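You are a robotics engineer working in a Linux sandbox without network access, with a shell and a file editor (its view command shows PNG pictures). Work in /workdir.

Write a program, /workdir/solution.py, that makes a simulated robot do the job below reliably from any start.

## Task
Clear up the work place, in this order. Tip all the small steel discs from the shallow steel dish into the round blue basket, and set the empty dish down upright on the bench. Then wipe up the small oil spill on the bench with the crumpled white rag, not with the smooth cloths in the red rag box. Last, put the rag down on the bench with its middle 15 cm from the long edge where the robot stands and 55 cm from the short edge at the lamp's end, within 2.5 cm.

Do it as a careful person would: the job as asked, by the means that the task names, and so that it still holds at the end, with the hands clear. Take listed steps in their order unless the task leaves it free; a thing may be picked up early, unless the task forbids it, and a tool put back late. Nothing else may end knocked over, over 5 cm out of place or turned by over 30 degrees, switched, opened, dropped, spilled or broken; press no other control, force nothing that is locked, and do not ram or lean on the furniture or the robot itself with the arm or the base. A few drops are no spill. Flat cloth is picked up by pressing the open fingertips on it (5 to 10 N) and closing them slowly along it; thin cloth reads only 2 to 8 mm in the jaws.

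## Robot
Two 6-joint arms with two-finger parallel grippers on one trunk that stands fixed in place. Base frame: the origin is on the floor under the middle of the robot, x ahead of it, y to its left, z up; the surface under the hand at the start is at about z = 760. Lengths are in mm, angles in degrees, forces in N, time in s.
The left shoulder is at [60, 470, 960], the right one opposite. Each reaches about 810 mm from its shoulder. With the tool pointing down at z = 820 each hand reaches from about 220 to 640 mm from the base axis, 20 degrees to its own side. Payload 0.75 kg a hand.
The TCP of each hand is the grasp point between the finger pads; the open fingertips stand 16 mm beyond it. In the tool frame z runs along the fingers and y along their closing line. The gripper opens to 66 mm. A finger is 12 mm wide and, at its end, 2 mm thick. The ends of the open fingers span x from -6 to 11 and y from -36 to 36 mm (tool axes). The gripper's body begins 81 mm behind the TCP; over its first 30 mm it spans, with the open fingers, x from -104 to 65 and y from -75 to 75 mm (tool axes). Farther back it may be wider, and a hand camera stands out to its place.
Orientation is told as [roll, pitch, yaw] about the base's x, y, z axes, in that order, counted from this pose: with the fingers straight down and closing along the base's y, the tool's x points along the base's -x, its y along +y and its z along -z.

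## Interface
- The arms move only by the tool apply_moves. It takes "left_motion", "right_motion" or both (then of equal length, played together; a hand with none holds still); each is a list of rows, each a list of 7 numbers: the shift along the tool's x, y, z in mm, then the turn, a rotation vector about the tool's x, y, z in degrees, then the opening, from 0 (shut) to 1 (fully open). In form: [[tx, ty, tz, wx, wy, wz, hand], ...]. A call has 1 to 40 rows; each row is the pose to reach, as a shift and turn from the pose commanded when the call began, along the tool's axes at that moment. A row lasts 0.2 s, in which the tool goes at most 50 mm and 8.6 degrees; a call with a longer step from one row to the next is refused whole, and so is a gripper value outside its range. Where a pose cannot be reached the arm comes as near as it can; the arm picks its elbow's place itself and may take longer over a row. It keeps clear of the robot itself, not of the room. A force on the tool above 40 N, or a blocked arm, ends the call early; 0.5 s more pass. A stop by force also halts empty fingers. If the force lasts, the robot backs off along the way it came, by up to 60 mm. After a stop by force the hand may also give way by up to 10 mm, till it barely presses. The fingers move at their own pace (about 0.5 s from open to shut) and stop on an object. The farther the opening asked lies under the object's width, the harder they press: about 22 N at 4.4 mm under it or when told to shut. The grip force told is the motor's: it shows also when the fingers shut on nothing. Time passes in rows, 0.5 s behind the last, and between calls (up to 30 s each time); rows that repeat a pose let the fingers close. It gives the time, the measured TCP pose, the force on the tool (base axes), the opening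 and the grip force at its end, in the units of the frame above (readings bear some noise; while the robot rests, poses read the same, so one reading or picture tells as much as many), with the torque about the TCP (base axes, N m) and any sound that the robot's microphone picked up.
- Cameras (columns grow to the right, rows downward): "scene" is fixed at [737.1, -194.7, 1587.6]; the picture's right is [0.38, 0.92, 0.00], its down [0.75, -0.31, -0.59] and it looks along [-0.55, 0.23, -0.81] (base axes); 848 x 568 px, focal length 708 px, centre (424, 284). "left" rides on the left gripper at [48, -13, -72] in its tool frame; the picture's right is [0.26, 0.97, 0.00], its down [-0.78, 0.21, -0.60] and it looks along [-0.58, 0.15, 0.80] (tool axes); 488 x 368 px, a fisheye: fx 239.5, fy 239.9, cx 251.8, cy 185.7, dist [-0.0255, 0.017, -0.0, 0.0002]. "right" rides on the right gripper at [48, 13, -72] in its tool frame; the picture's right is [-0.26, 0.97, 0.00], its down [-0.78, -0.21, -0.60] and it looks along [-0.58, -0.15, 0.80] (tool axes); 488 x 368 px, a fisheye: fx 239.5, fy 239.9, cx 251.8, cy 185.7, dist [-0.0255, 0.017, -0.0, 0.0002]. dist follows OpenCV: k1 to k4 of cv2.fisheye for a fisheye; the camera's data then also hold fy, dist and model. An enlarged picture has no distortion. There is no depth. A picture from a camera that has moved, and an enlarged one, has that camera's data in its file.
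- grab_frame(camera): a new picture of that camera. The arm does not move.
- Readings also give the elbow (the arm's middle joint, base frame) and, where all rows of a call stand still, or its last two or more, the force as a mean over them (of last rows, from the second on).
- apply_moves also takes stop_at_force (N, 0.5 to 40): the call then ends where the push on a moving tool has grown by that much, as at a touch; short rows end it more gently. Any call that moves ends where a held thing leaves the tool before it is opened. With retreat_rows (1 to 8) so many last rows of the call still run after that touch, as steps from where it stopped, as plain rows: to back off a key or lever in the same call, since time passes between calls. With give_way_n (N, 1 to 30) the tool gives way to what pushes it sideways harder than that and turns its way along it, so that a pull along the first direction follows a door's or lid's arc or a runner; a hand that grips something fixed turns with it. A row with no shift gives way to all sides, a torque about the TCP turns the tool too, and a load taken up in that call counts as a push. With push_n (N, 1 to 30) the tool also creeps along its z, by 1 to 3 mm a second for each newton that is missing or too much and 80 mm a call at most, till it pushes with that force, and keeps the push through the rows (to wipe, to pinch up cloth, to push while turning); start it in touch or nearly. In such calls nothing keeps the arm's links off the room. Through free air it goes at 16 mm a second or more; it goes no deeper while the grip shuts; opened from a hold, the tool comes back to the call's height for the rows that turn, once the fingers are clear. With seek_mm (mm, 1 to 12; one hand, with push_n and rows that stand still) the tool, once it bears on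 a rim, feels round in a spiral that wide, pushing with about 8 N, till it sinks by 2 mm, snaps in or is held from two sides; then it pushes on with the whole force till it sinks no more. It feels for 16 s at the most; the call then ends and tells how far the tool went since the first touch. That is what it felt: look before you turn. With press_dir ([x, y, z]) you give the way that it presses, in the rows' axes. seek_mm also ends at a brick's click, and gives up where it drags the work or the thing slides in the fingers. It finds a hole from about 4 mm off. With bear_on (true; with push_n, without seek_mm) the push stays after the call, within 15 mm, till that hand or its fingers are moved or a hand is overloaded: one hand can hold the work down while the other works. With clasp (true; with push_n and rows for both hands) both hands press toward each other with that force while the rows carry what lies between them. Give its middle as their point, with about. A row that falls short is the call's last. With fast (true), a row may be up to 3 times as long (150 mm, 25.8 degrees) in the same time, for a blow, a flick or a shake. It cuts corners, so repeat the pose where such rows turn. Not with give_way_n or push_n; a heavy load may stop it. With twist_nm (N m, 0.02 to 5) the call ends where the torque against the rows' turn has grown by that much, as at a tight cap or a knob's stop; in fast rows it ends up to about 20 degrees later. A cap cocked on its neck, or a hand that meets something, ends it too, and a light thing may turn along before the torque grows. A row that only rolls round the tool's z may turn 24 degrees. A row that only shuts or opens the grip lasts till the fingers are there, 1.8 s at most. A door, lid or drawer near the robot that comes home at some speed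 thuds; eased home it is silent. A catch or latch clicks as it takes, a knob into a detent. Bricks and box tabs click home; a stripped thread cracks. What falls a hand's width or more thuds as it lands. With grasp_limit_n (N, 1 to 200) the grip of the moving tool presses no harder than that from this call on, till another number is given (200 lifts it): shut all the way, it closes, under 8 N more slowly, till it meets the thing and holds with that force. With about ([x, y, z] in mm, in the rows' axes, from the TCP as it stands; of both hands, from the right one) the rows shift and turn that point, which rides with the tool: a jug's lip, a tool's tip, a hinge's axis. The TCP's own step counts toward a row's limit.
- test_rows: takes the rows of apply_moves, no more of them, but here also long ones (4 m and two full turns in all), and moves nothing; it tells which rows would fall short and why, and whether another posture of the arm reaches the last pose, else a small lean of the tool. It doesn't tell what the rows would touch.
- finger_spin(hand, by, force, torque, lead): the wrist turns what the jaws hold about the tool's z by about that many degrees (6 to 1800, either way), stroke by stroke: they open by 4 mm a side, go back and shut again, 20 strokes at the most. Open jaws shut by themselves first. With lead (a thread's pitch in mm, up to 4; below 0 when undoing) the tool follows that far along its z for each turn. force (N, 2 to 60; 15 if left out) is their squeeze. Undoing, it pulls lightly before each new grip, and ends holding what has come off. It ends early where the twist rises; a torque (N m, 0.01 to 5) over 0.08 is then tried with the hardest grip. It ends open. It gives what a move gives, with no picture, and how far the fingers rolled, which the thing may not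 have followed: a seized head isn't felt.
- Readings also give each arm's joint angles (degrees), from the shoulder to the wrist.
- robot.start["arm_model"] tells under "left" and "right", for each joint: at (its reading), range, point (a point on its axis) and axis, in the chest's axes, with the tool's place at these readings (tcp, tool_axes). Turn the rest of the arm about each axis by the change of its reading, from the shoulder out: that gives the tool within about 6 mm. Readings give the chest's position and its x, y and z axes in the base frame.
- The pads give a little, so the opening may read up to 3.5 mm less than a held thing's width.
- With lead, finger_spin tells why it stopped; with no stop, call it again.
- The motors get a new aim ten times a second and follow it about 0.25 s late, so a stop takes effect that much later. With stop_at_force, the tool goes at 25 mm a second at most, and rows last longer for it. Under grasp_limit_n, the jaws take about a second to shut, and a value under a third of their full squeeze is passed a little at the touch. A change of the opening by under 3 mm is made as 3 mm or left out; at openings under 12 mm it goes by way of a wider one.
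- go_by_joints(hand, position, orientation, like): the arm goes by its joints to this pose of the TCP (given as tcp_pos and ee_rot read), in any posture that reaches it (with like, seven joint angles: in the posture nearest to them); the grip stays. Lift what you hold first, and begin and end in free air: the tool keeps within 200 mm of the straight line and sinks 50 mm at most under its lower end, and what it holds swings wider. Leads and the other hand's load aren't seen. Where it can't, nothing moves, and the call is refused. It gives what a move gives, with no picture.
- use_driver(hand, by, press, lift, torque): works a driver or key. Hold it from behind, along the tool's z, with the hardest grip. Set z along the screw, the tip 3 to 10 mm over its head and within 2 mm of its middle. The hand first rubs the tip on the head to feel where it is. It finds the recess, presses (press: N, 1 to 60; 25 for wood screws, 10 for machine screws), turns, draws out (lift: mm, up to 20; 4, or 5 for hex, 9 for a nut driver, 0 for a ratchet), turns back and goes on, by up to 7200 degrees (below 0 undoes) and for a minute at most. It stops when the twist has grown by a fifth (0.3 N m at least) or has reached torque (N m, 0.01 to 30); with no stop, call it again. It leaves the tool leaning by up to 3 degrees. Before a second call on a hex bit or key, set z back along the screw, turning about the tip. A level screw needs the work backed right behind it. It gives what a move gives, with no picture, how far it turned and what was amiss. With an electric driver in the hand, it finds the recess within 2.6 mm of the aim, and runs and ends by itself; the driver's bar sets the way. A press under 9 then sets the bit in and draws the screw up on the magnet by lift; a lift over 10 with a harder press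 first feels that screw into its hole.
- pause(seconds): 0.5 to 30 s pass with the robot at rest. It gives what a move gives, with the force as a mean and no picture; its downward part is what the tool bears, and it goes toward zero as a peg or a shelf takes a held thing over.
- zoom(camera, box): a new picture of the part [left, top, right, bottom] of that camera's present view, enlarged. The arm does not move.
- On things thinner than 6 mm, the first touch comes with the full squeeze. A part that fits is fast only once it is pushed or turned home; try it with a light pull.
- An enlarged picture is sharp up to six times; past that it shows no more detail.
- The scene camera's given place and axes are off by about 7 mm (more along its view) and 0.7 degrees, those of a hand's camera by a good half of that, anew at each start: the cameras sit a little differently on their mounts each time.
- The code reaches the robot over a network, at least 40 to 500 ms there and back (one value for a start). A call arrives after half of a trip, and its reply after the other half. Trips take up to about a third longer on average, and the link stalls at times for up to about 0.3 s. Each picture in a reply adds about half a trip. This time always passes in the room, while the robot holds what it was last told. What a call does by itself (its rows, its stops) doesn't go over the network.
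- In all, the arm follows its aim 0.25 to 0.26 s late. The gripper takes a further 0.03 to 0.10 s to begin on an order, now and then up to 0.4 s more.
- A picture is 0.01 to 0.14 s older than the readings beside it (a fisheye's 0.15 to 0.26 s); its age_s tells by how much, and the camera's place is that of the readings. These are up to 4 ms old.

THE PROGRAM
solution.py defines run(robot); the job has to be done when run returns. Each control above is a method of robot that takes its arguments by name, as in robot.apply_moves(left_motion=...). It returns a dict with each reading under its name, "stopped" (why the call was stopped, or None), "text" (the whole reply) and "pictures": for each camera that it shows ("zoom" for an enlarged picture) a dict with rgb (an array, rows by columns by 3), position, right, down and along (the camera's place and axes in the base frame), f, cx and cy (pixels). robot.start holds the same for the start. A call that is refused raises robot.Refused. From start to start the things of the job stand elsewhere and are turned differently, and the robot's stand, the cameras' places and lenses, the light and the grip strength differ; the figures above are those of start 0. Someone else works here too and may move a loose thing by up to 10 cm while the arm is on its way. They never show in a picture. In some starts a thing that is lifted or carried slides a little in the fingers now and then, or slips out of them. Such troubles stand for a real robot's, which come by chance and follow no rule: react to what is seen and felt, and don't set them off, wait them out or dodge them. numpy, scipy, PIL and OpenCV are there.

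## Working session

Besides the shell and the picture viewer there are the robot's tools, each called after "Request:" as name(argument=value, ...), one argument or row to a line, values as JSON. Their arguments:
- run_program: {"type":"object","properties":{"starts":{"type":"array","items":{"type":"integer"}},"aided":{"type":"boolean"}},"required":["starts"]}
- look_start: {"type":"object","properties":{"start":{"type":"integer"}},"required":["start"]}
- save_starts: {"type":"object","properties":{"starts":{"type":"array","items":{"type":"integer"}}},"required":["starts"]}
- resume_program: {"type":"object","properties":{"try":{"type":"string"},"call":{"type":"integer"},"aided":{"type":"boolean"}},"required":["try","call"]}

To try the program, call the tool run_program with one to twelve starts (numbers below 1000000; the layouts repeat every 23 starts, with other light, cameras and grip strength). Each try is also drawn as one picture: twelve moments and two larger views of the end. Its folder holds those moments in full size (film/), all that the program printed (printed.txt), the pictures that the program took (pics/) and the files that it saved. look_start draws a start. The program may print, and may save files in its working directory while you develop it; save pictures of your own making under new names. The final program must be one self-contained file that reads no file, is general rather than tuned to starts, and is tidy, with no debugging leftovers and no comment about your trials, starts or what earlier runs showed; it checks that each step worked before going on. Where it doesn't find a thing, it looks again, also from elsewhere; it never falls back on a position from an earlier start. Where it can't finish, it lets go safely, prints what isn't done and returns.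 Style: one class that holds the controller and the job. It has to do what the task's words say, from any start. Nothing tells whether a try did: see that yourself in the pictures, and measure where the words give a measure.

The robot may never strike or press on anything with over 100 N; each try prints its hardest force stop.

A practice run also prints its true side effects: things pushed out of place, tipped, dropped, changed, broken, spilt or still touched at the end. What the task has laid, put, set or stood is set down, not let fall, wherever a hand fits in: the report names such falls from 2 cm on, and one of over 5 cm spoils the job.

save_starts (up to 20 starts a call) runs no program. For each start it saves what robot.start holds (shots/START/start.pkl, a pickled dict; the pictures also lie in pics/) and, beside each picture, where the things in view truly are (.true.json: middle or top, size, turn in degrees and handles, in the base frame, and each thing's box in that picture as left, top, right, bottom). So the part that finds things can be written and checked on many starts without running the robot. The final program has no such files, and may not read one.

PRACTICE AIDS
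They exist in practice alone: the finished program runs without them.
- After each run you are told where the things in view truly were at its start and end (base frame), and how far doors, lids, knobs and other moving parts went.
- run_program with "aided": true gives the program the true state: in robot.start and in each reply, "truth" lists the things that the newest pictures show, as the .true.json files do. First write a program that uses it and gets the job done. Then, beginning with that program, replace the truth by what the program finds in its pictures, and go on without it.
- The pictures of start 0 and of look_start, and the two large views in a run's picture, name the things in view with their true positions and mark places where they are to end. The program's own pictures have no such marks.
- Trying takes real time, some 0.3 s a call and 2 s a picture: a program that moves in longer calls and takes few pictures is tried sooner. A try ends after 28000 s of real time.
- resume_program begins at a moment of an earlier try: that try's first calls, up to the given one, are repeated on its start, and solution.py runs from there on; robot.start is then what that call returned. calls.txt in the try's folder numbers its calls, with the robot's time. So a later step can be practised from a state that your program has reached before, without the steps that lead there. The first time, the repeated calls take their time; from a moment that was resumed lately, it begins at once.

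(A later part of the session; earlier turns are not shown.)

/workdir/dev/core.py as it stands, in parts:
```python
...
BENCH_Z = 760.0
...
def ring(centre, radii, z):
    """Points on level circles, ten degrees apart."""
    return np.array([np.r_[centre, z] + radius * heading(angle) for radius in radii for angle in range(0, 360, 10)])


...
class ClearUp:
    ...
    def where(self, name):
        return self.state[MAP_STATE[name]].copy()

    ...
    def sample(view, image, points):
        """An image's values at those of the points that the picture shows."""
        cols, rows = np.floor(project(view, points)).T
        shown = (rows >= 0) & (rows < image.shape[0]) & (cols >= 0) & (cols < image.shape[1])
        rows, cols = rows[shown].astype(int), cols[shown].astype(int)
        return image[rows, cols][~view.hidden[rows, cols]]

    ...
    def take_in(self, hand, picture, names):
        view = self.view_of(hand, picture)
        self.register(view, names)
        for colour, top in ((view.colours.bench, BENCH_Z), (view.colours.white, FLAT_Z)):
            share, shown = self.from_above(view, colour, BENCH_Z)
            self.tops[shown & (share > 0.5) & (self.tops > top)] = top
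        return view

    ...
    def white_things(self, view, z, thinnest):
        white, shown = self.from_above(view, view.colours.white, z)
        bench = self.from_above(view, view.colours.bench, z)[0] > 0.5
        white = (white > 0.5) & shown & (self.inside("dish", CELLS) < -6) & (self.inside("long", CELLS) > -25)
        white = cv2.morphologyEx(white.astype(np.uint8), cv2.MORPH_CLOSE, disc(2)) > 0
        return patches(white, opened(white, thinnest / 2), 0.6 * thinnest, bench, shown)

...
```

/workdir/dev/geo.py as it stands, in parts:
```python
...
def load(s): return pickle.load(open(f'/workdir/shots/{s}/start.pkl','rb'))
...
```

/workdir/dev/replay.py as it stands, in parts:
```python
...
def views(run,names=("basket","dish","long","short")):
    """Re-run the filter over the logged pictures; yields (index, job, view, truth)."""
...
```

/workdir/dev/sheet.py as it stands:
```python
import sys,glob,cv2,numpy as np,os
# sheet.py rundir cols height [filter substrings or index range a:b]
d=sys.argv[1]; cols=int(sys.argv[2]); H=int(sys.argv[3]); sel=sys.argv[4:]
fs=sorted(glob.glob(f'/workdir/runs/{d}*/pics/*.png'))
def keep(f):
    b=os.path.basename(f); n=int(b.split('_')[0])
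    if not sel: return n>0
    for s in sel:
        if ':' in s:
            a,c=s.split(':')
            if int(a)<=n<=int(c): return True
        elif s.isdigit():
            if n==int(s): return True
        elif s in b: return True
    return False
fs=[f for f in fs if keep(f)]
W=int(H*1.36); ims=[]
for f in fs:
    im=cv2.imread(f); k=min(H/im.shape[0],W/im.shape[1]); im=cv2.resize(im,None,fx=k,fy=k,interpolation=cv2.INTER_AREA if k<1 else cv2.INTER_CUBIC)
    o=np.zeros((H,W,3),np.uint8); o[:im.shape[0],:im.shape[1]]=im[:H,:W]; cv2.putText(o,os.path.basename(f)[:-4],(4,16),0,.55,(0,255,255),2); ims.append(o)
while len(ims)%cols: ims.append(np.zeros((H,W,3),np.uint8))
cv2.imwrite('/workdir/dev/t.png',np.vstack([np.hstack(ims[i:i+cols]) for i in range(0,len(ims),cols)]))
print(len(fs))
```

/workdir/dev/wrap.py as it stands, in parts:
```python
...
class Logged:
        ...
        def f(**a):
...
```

```bash
cd /workdir && grep -v "pic#" runs/015_start25/log.txt | sed -n '30,130p' | cut -c1-200
```

```text
#53  97.1 [ 263] travel<look_down_on      r true [ 261.1 -211.4  970.5] read [269.9, -215.2, 970.0] F [10. 12.  3.] w 66.1 0.0  
#56 101.4 [ 268] pinch_rag<wipe_up        r true [ 307.6 -194.3  830.8] read [311.3, -203.7, 826.6] F [3. 4. 6.] w 66.1 0.0  
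#59 105.5 [ 275] pinch_rag<wipe_up        r true [ 308.2 -194.8  785.9] read [310.8, -203.3, 782.9] F [4. 3. 6.] w 66.1 0.0  
#60 107.6 [ 283] press<pinch_rag          r true [ 308.5 -194.1  779.1] read [311.0, -202.6, 776.2] F [ 0.  1. 17.] w 65.8 0.1  
#61 115.3 [ 363] press<pinch_rag          r true [ 309.  -193.4  779. ] read [311.5, -201.8, 776.1] F [-1. -1. 13.] w 4.5 3.8  
#62 117.7 [ 373] nudge<pinch_rag          r true [ 300.5 -199.1  884.1] read [304.6, -208.2, 880.4] F [ -2.  -1. -10.] w 4.2 2.6  
#63 120.6 [ 384] wipe<wipe_up             r true [247.  -73.3 781.4] read [252.7, -81.1, 778.3] F [3. 5. 6.] w 2.0 26.2  
#64 122.7 [ 393] press<wipe               r true [247.5 -72.  778.5] read [253.1, -79.8, 775.4] F [ 0. -2. 12.] w 2.0 26.1  
#65 131.7 [ 445] press<wipe               r true [255.5 -44.6 777.4] read [261.7, -52.3, 774.3] F [ -2. -18.  10.] w 2.0 26.0  
#66 140.6 [ 499] press<wipe               r true [279.3 -13.6 777.4] read [286.1, -21.3, 774.2] F [-13. -24.  14.] w 2.0 25.5  
#67 142.1 [ 510] press<wipe               r true [308.6 -27.4 777.9] read [315.0, -35.6, 774.6] F [-11.  -8.   9.] w 2.0 25.4  
#68 144.2 [ 520] nudge<wipe               r true [311.4 -36.5 872.6] read [318.5, -44.6, 869.0] F [ -2.  -2. -10.] w 2.0 25.8  
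#69 146.7 [ 532] wipe<wipe_up             r true [246.2 -73.  783.9] read [251.9, -80.8, 780.8] F [3. 2. 6.] w 2.0 26.3  
#70 148.8 [ 544] press<wipe               r true [246.2 -71.6 778.5] read [251.9, -79.4, 775.4] F [-1. -2. 14.] w 2.0 26.0  
#71 157.8 [ 599] press<wipe               r true [254.8 -44.2 777.4] read [261.0, -51.9, 774.3] F [ -2. -18.  11.] w 2.0 26.2  
#72 166.7 [ 653] press<wipe               r true [278.6 -12.9 777.6] read [285.4, -20.7, 774.4] F [-12. -20.  13.] w 2.0 25.9  
#73 168.2 [ 661] press<wipe               r true [308.2 -26.2 777.9] read [314.5, -34.3, 774.6] F [-9. -7. 10.] w 2.0 26.1  
#74 170.1 [ 670] nudge<wipe               r true [311.4 -36.1 873.8] read [318.6, -44.2, 870.2] F [-2. -2. -8.] w 2.0 26.0  
#75 173.3 [ 682] oil_left<wipe_up         r true [ 305.5 -171.2  879.9] read [310.1, -180.2, 876.3] F [12. 14. -2.] w 2.0 25.6  
#79 180.1 [ 710] wipe<wipe_up             r true [244.9 -73.  784.5] read [251.6, -80.2, 781.5] F [2. 5. 6.] w 2.0 25.9  
#80 182.2 [ 718] press<wipe               r true [246.3 -72.5 777.4] read [252.9, -79.6, 774.5] F [ 1.  1. 18.] w 2.0 26.0  
#81 191.2 [ 775] press<wipe               r true [254.5 -44.8 777.3] read [261.7, -51.9, 774.3] F [ -2. -18.  10.] w 2.0 25.5  
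#82 200.2 [ 853] press<wipe               r true [277.6 -13.1 777.4] read [285.4, -20.3, 774.3] F [-12. -19.  13.] w 2.0 26.0  
#83 201.7 [ 864] press<wipe               r true [307.6 -26.9 777.6] read [314.9, -34.5, 774.4] F [-9. -8. 11.] w 2.0 26.1  
#84 203.6 [ 881] nudge<wipe               r true [310.8 -36.5 873.3] read [318.9, -44.1, 869.9] F [-2. -2. -9.] w 2.0 25.7  
#85 206.7 [ 901] oil_left<wipe_up         r true [ 305.4 -171.6  878.9] read [310.9, -180.0, 875.5] F [11. 13. -2.] w 2.2 26.1  
#89 212.8 [ 941] lay_rag<wipe_up          r true [279.3  -6.8 882.3] read [288.1, -13.8, 878.9] F [-10. -20.  -2.] w 2.0 26.0  
#90 215.5 [ 959] lay_rag<wipe_up          r true [280.4  -2.8 780.8] read [288.5, -9.9, 777.6] F [2. 4. 5.] w 2.0 26.0  
#91 218.7 [ 977] set_jaws<lay_rag         r true [280.6  -3.  780.3] read [288.7, -10.1, 777.2] F [-3. -7.  0.] w 66.1 0.0  
#92 220.6 [ 985] nudge<rise               r true [277.   -7.7 868.6] read [285.8, -14.7, 865.2] F [-1. -3. -8.] w 66.1 0.0  
#93 222.7 [ 988] travel<park              r true [ 303.  -326.8 1043.1] read [306.8, -335.8, 1038.9] F [12.  8.  4.] w 66.1 0.0  
#94 224.7 [ 992] travel<look_down_on      l true [250.3  34.1 974.4] read [254.1, 33.5, 975.6] F [-7. 19. -5.] w 66.1 0.0  
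#97 229.2 [1002] pinch_rag<put_rag_away   l true [275.   -6.4 824.1] read [276.3, -8.5, 824.4] F [-9. 20.  2.] w 66.1 0.0  
#100 233.2 [1011] pinch_rag<put_rag_away   l true [276.4 -11.6 784.5] read [279.2, -13.9, 784.8] F [ 2. -5.  6.] w 66.1 0.1  
#101 235.3 [1021] press<pinch_rag          l true [278.1 -12.9 778.5] read [280.8, -15.3, 778.8] F [ 3. -5. 10.] w 65.8 0.0  
#102 238.9 [1046] press<pinch_rag          l true [273.8 -15.1 776.6] read [276.5, -17.5, 776.9] F [-1.  3.  1.] w 22.1 0.1 stopped in row 8 (left hand): the held thing left the tool; the commanded po
MISHAP put_rag_away stopped in row 8 (left hand): the held thing left the tool; the commanded pose is now the measured one
#103 240.9 [1060] set_jaws<let_go          l true [273.8 -15.2 776.8] read [276.5, -17.6, 777.1] F [ 3. -7. -0.] w 65.8 0.0  
#104 242.8 [1069] nudge<rise               l true [271.9 -11.2 877.3] read [275.1, -13.0, 877.4] F [-2.  3. -9.] w 65.8 0.0  
#105 244.0 [1071] travel<park              r true [ 301.1 -329.  1042.7] read [304.9, -338.2, 1038.6] F [7. 4. 4.] w 66.1 0.0  
#106 245.5 [1073] travel<look_down_on      l true [250.   15.9 957.5] read [253.6, 14.4, 957.5] F [ 10. -24.   1.] w 65.8 0.0  
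#109 250.1 [1082] pinch_rag<put_rag_away   l true [274.7  -6.4 825. ] read [275.5, -9.9, 823.9] F [-9. 20.  3.] w 65.8 0.0  
#112 254.2 [1091] pinch_rag<put_rag_away   l true [275.9 -11.9 783.8] read [278.0, -15.2, 783.1] F [ 2. -5.  6.] w 65.8 0.1  
#113 256.3 [1103] press<pinch_rag          l true [276.6 -12.5 777.5] read [278.6, -15.8, 776.9] F [-0. -0. 14.] w 65.8 0.1  
#114 259.1 [1122] press<pinch_rag          l true [272.5 -14.1 777.8] read [274.5, -17.4, 777.1] F [0. 2. 0.] w 38.4 0.0 stopped in row 5 (left hand): the held thing left the tool; the commanded pose 
MISHAP put_rag_away stopped in row 5 (left hand): the held thing left the tool; the commanded pose is now the measured one
#115 261.1 [1136] nudge<rise               l true [268.5  -9.7 821.8] read [270.9, -12.7, 821.0] F [-1.  2. -9.] w 2.2 12.5  
#116 263.4 [1147] set_jaws<let_go          l true [268.8 -10.4 824.1] read [271.2, -13.4, 823.3] F [  5. -11.  -6.] w 66.1 0.0  
#117 264.9 [1149] nudge<rise               l true [269.  -10.9 875.7] read [271.6, -13.7, 874.9] F [-2.  3. -8.] w 66.1 0.1  
#118 266.1 [1151] travel<park              r true [ 299.8 -329.8 1043.1] read [303.7, -339.2, 1039.1] F [-1.  1. -5.] w 66.1 0.1  
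#119 267.6 [1154] travel<look_down_on      l true [248.9  16.2 957.5] read [251.9, 13.7, 956.7] F [ 10. -23.   0.] w 66.1 0.1  
#122 273.1 [1163] pinch_rag<put_rag_away   l true [267.6 -10.3 824.1] read [268.3, -14.6, 823.0] F [-10.  20.   2.] w 66.1 0.1  
#125 277.2 [1173] pinch_rag<put_rag_away   l true [269.  -15.2 785.3] read [270.8, -19.0, 784.6] F [ 2. -6.  6.] w 66.1 0.1  
#126 279.4 [1185] press<pinch_rag          l true [270.3 -15.5 777.3] read [272.0, -19.3, 776.6] F [-2.  5. 14.] w 66.1 0.0  
#127 283.9 [1219] press<pinch_rag          l true [270.5 -16.6 777.3] read [272.2, -20.4, 776.6] F [  4. -12.  14.] w 3.4 25.8  
#128 286.2 [1238] nudge<pinch_rag          l true [267.9  -9.8 867.5] read [270.3, -13.1, 866.7] F [-1.  2. -9.] w 3.1 26.0  
#129 290.4 [1271] lay_rag<put_rag_away     l true [337.3 266.6 875.6] read [341.6, 265.5, 874.8] F [ 13. -11.  -3.] w 3.1 26.3  
#130 293.0 [1297] lay_rag<put_rag_away     l true [342.5 265.1 781.8] read [345.8, 262.4, 781.0] F [ 2. -2.  8.] w 3.1 26.1  
#131 295.7 [1316] set_jaws<lay_rag         l true [342.1 265.2 781.1] read [345.4, 262.5, 780.3] F [ 1. -1.  1.] w 66.1 0.0  
#132 297.6 [1323] nudge<rise               l true [335.  268.  876.1] read [339.3, 267.0, 875.2] F [ -2.  -0. -10.] w 66.1 0.0  
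#133 298.8 [1325] travel<park              r true [ 299.9 -330.2 1044.9] read [303.8, -339.7, 1040.9] F [ 3.  2. -1.] w 66.1 0.2  
#134 300.2 [1327] travel<look_down_on      l true [298.9 278.7 966. ] read [303.9, 278.6, 965.3] F [ 2.  0. -9.] w 66.1 0.1  
#137 304.1 [1334] travel<park              l true [ 299.4  329.  1037.4] read [304.6, 333.1, 1037.5] F [-1. -0. -9.] w 66.1 0.1  
#138 305.2 [1336] travel<park              r true [ 299.5 -329.7 1045.4] read [303.5, -340.0, 1041.3] F [3. 2. 0.] w 66.1 0.0  
```

```bash
cd /workdir && python3 dev/sheet.py 015_start28 3 368 66:106
```

```text
10
```

View /workdir/dev/t.png

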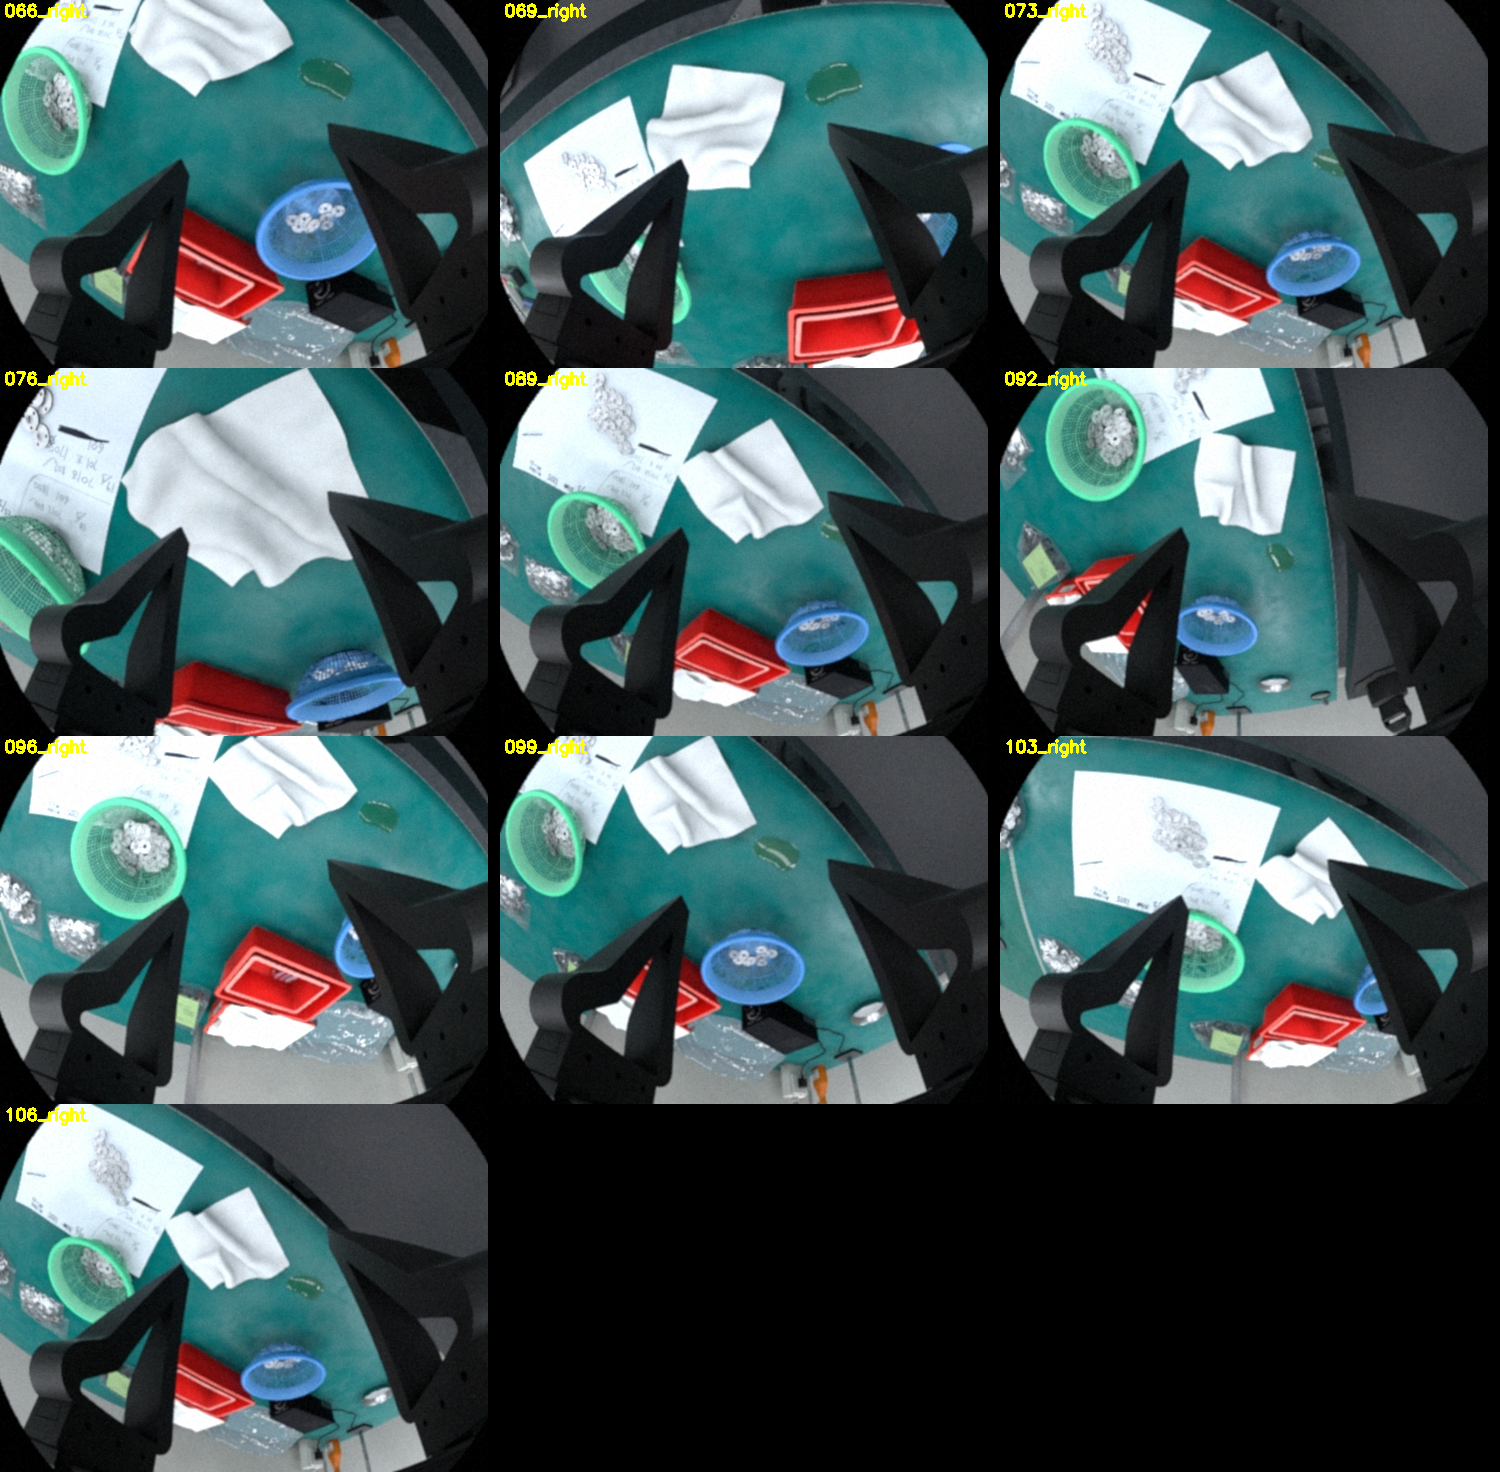

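```bash
cd /workdir/dev && cat > t_r2.py <<'E'
from replay import *
import sys
for i,j,v,T in views(sys.argv[1]):
    if i<int(sys.argv[2]) or i>int(sys.argv[3]): continue
    print(i,v.hand)
    for th in (40,24):
        print('   ',th,[(p.centre,p.area,round(p.on_bench,2),round(p.cut,2)) for p in j.white_things(v,BENCH_Z+8,th) if p.area>1000])
E
python3 t_r2.py 015_start28 50 80
```

```text
53 right
    40 [(array([ 347.5, -247.6]), np.float64(23008.0), np.float64(0.62), np.float64(0.38)), (array([ 471.5, -354.6]), np.float64(4096.0), np.float64(0.93), np.float64(0.0)), (array([ 702.6, -459. ]), np.float64(9892.0), np.float64(0.42), np.float64(0.53)), (array([716., 213.]), np.float64(16956.0), np.float64(0.01), np.float64(0.33)), (array([785.7,  42.6]), np.float64(3192.0), np.float64(0.0), np.float64(0.18))]
    24 [(array([ 347.5, -247.6]), np.float64(23008.0), np.float64(0.62), np.float64(0.38)), (array([ 471.5, -354.6]), np.float64(4096.0), np.float64(0.93), np.float64(0.0)), (array([465.3,  39.9]), np.float64(1748.0), np.float64(0.02), np.float64(0.0)), (array([ 702.6, -459. ]), np.float64(9892.0), np.float64(0.42), np.float64(0.53)), (array([715.6, 215.3]), np.float64(16500.0), np.float64(0.01), np.float64(0.33)), (array([725.9, 111.6]), np.float64(2348.0), np.float64(0.0), np.float64(0.0)), (array([785.5,  55.3]), np.float64(3748.0), np.float64(0.0), np.float64(0.15))]
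56 right
    40 [(array([ 304.6, -189.3]), np.float64(14712.0), np.float64(0.77), np.float64(0.18)), (array([ 287.9, -429.4]), np.float64(25768.0), np.float64(0.56), np.float64(0.4))]
    24 [(array([ 293.9, -342.1]), np.float64(40480.0), np.float64(0.67), np.float64(0.32))]
59 right
    40 [(array([ 311.8, -193.2]), np.float64(16980.0), np.float64(0.94), np.float64(0.0)), (array([ 353.3, -389.2]), np.float64(39596.0), np.float64(0.57), np.float64(0.39)), (array([ 474.1, -348.2]), np.float64(4068.0), np.float64(0.81), np.float64(0.19)), (array([693.8, 161.4]), np.float64(7588.0), np.float64(0.06), np.float64(0.37)), (array([ 691.4, -510.3]), np.float64(4080.0), np.float64(0.51), np.float64(0.41))]
    24 [(array([ 340.8, -330.4]), np.float64(56576.0), np.float64(0.74), np.float64(0.26)), (array([459.3,  48.7]), np.float64(1788.0), np.float64(0.0), np.float64(0.0)), (array([ 474.1, -348.2]), np.float64(4068.0), np.float64(0.81), np.float64(0.19)), (array([693.4, 162.1]), np.float64(7428.0), np.float64(0.03), np.float64(0.36)), (array([ 689.7, -507.9]), np.float64(4308.0), np.float64(0.54), np.float64(0.43)), (array([790. ,  13.3]), np.float64(1908.0), np.float64(0.0), np.float64(0.23))]
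62 right
    40 [(array([ 340.1, -256.1]), np.float64(25688.0), np.float64(0.5), np.float64(0.45))]
    24 [(array([ 339.3, -255.4]), np.float64(25496.0), np.float64(0.49), np.float64(0.51))]
72 right
    40 [(array([ 342.6, -335.9]), np.float64(58780.0), np.float64(0.7), np.float64(0.3)), (array([ 475.2, -353. ]), np.float64(3424.0), np.float64(0.7), np.float64(0.3)), (array([685.8, 159.6]), np.float64(5960.0), np.float64(0.1), np.float64(0.36)), (array([788.8, -30.5]), np.float64(1416.0), np.float64(0.0), np.float64(0.23))]
    24 [(array([ 342.6, -335.9]), np.float64(58780.0), np.float64(0.7), np.float64(0.3)), (array([ 475.2, -353. ]), np.float64(3424.0), np.float64(0.7), np.float64(0.3)), (array([465.3,  45.5]), np.float64(1168.0), np.float64(0.0), np.float64(0.0)), (array([ 670.1, -592.9]), np.float64(1360.0), np.float64(0.53), np.float64(0.04)), (array([686.6, 159.5]), np.float64(5980.0), np.float64(0.08), np.float64(0.38)), (array([ 686.9, -519.8]), np.float64(2016.0), np.float64(0.51), np.float64(0.42)), (array([789.5, -10.5]), np.float64(2060.0), np.float64(0.0), np.float64(0.25))]
75 right
    40 [(array([ 328.1, -260. ]), np.float64(33620.0), np.float64(0.81), np.float64(0.18)), (array([410.8, 414.7]), np.float64(4692.0), np.float64(0.51), np.float64(0.38)), (array([ 469.2, -340.5]), np.float64(5512.0), np.float64(0.99), np.float64(0.0))]
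    24 [(array([ 328.3, -260.3]), np.float64(33684.0), np.float64(0.81), np.float64(0.18)), (array([410.8, 414.7]), np.float64(4692.0), np.float64(0.51), np.float64(0.38)), (array([ 469.2, -340.5]), np.float64(5512.0), np.float64(0.99), np.float64(0.0)), (array([458.5,  48.5]), np.float64(1840.0), np.float64(0.0), np.float64(0.15)), (array([ 771.4, -261.3]), np.float64(2316.0), np.float64(0.4), np.float64(0.0))]
78 right
    40 [(array([ 357.9, -321.2]), np.float64(40444.0), np.float64(0.61), np.float64(0.38)), (array([ 467.7, -340.6]), np.float64(5584.0), np.float64(0.89), np.float64(0.0)), (array([ 665.7, -590.8]), np.float64(1632.0), np.float64(0.61), np.float64(0.0)), (array([729.9, 208.6]), np.float64(18912.0), np.float64(0.04), np.float64(0.47)), (array([774.1,  13.9]), np.float64(12844.0), np.float64(0.0), np.float64(0.0))]
    24 [(array([ 358. , -321.2]), np.float64(40464.0), np.float64(0.61), np.float64(0.38)), (array([ 467.8, -340.9]), np.float64(5560.0), np.float64(0.92), np.float64(0.0)), (array([ 668.8, -591.1]), np.float64(1748.0), np.float64(0.74), np.float64(0.0)), (array([730. , 207.1]), np.float64(19196.0), np.float64(0.03), np.float64(0.46)), (array([ 683.3, -509.2]), np.float64(2596.0), np.float64(0.51), np.float64(0.44)), (array([774.5,  12.6]), np.float64(12700.0), np.float64(0.0), np.float64(0.0)), (array([ 765.2, -163.8]), np.float64(1040.0), np.float64(0.18), np.float64(0.27))]
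```

```bash
cd /workdir/dev && cat > t_col.py <<'E'
from core import *
from geo import load,truth,save
import sys,time
np.set_printoptions(precision=1,suppress=True,linewidth=200)
ims=[]
for s in range(40):
    d=load(s); j=ClearUp(SimpleNamespace(start=d))
    for h in('left','right'): v=j.take_in(h,d['pictures'][h],['basket','dish','long'])
    o=j.where('basket')-[445,40]
    a=j.sample(v,v.rgb,ring(o+[313,-197],[10,20,30,40],768)); b=j.sample(v,v.rgb,np.r_[ring(o+[265,-325],[5,12],760),ring(o+[290,-480],[5,12],760)])
    if len(a) and len(b): print(s,np.median(a,0),np.percentile(a[:,2].astype(int)-a[:,0],[10,50,90]),np.median(b,0),np.percentile(b[:,2].astype(int)-b[:,0],[10,50,90]))
E
python3 t_col.py
```

```text
0 [221.5 243.  251.5] [ 4.6 25.  29.7] [251. 255. 255.] [ 0.   4.  10.7]
1 [243. 240. 238.] [-7. -5.  0.] [244. 240. 238.] [-8. -7. -6.]
2 [254. 255. 255.] [ 0.  1. 20.] [255. 255. 255.] [0. 0. 0.]
3 [224.  228.  223.5] [-11.7  -0.5   4. ] [239. 232. 226.] [-14. -13. -12.]
4 [250. 255. 255.] [ 0.   4.5 22. ] [255. 255. 255.] [0. 0. 1.]
5 [231. 241. 245.] [10. 13. 17.] [235. 240. 244.] [ 9. 10. 11.]
6 [190.  198.5 201. ] [ 9. 11. 13.] [213.5 228.5 232. ] [12. 19. 24.]
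7 [237.  245.5 246.5] [-4.  8. 15.] [255. 253. 249.] [-7. -6. -4.]
8 [247. 254. 255.] [ 2.  8. 23.] [249. 253. 254.] [3. 5. 6.]
9 [221. 235. 241.] [14. 18. 23.] [227. 235. 241.] [14. 14. 15.]
10 [211.  219.  221.5] [-1.   9.  11.7] [233. 231. 230.] [-3. -3. -2.]
11 [240. 245. 247.] [-1.  7. 14.] [252. 249. 250.] [-2. -1.  0.]
12 [239.5 248.  244. ] [-2.  5. 17.] [245. 249. 244.] [-4.  -2.   0.7]
14 [249.5 253.  251. ] [-3.   3.5 18.7] [254. 254. 251.] [-5. -2.  0.]
15 [249. 247. 243.] [-9. -5.  7.] [252. 249. 245.] [-9. -7. 55.]
16 [228.5 242.  247. ] [ 2.3 17.  21. ] [249.  253.  254.5] [1. 6. 8.]
17 [229.  232.  226.5] [-4. -2.  5.] [233. 235. 230.] [-5. -4. -3.]
18 [227.  231.  231.5] [ 2.   5.5 19. ] [229.5 232.  232. ] [2. 3. 4.]
19 [226. 235. 229.] [0. 3. 5.] [254. 255. 255.] [0. 0. 3.]
20 [221.  234.5 236. ] [ 7.3 13.  15. ] [248. 255. 255.] [ 2.  7. 13.]
21 [253. 254. 255.] [ 0.  1. 16.] [255. 255. 255.] [-1.  0.  1.]
22 [242.5 242.  239. ] [-5. -2.  0.] [255. 255. 253.] [-3. -2. -1.]
23 [208.  224.5 233.5] [16. 24. 27.] [235. 244. 247.] [ 8. 12. 15.]
24 [243.5 253.  253. ] [ 0.  9. 14.] [255. 255. 255.] [-1.  0.  1.]
25 [253. 255. 255.] [ 0.   2.  15.7] [255. 255. 255.] [-1.  0.  1.]
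26 [231.5 235.5 231. ] [-11.   0.   2.] [250. 244. 238.] [-14. -12.  -9.]
27 [205.  219.  226.5] [ 9. 20. 23.] [225. 229. 233.] [ 8.   8.  10.7]
28 [254. 254. 255.] [-1.   0.  17.7] [255. 255. 255.] [-1.  0.  1.]
29 [211.  215.5 218. ] [5. 7. 8.] [237. 248. 248.] [ 7. 11. 16.]
30 [244.5 253.  252. ] [0. 6. 9.] [255. 255. 255.] [0. 0. 1.]
31 [216. 236. 241.] [19. 26. 33.] [228. 241. 246.] [18. 19. 19.]
32 [192.5 196.  195. ] [-2.  2.  7.] [194. 192. 192.] [-2.7 -2.  -1. ]
33 [220.  230.5 237.5] [ 3.3 16.  19. ] [247. 254. 255.] [ 3.  8. 13.]
34 [254. 255. 255.] [0. 0. 7.] [255. 255. 255.] [0. 0. 1.]
35 [244. 241. 245.] [-4.  1. 16.] [225. 235. 242.] [-1. 17. 25.]
36 [251.5 255.  255. ] [ 0.  3. 26.] [255. 255. 255.] [-1.   0.   0.7]
37 [221. 234. 241.] [10.  19.5 29. ] [235. 239. 245.] [ 9. 10. 11.]
38 [254. 255. 255.] [-1.  1. 17.] [254. 255. 255.] [-1.   0.  54.1]
39 [247.5 246.  244. ] [-9.7 -3.  10.7] [255. 249. 245.] [-13.   -9.5  -7. ]
```

```bash
cd /workdir && python3 - <<'E'
import glob,cv2,numpy as np
rows=[]
for r in ('015_start23','015_start25','015_start30'):
    fs=sorted(glob.glob(f'runs/{r}/pics/*zoom*.png')); 
    ims=[cv2.resize(cv2.imread(f),(440,330)) for f in fs[:2]]
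    e=sorted(glob.glob(f'runs/{r}/film/*'))
    print(r,fs,e[-3:])
    ims.append(cv2.resize(cv2.imread([f for f in e if f.endswith(('png','jpg'))][-1]),(492,330)))
    rows.append(np.hstack(ims))
cv2.imwrite('dev/t.png',np.vstack(rows))
E
```

```text
015_start23 ['runs/015_start23/pics/099_zoom.png', 'runs/015_start23/pics/111_zoom.png'] ['runs/015_start23/film/09_177s.png', 'runs/015_start23/film/10_199s.png', 'runs/015_start23/film/11_236s.png']
015_start25 ['runs/015_start25/pics/101_zoom.png', 'runs/015_start25/pics/114_zoom.png'] ['runs/015_start25/film/09_225s.png', 'runs/015_start25/film/10_266s.png', 'runs/015_start25/film/11_305s.png']
015_start30 ['runs/015_start30/pics/102_zoom.png', 'runs/015_start30/pics/114_zoom.png'] ['runs/015_start30/film/09_194s.png', 'runs/015_start30/film/10_230s.png', 'runs/015_start30/film/11_265s.png']
```

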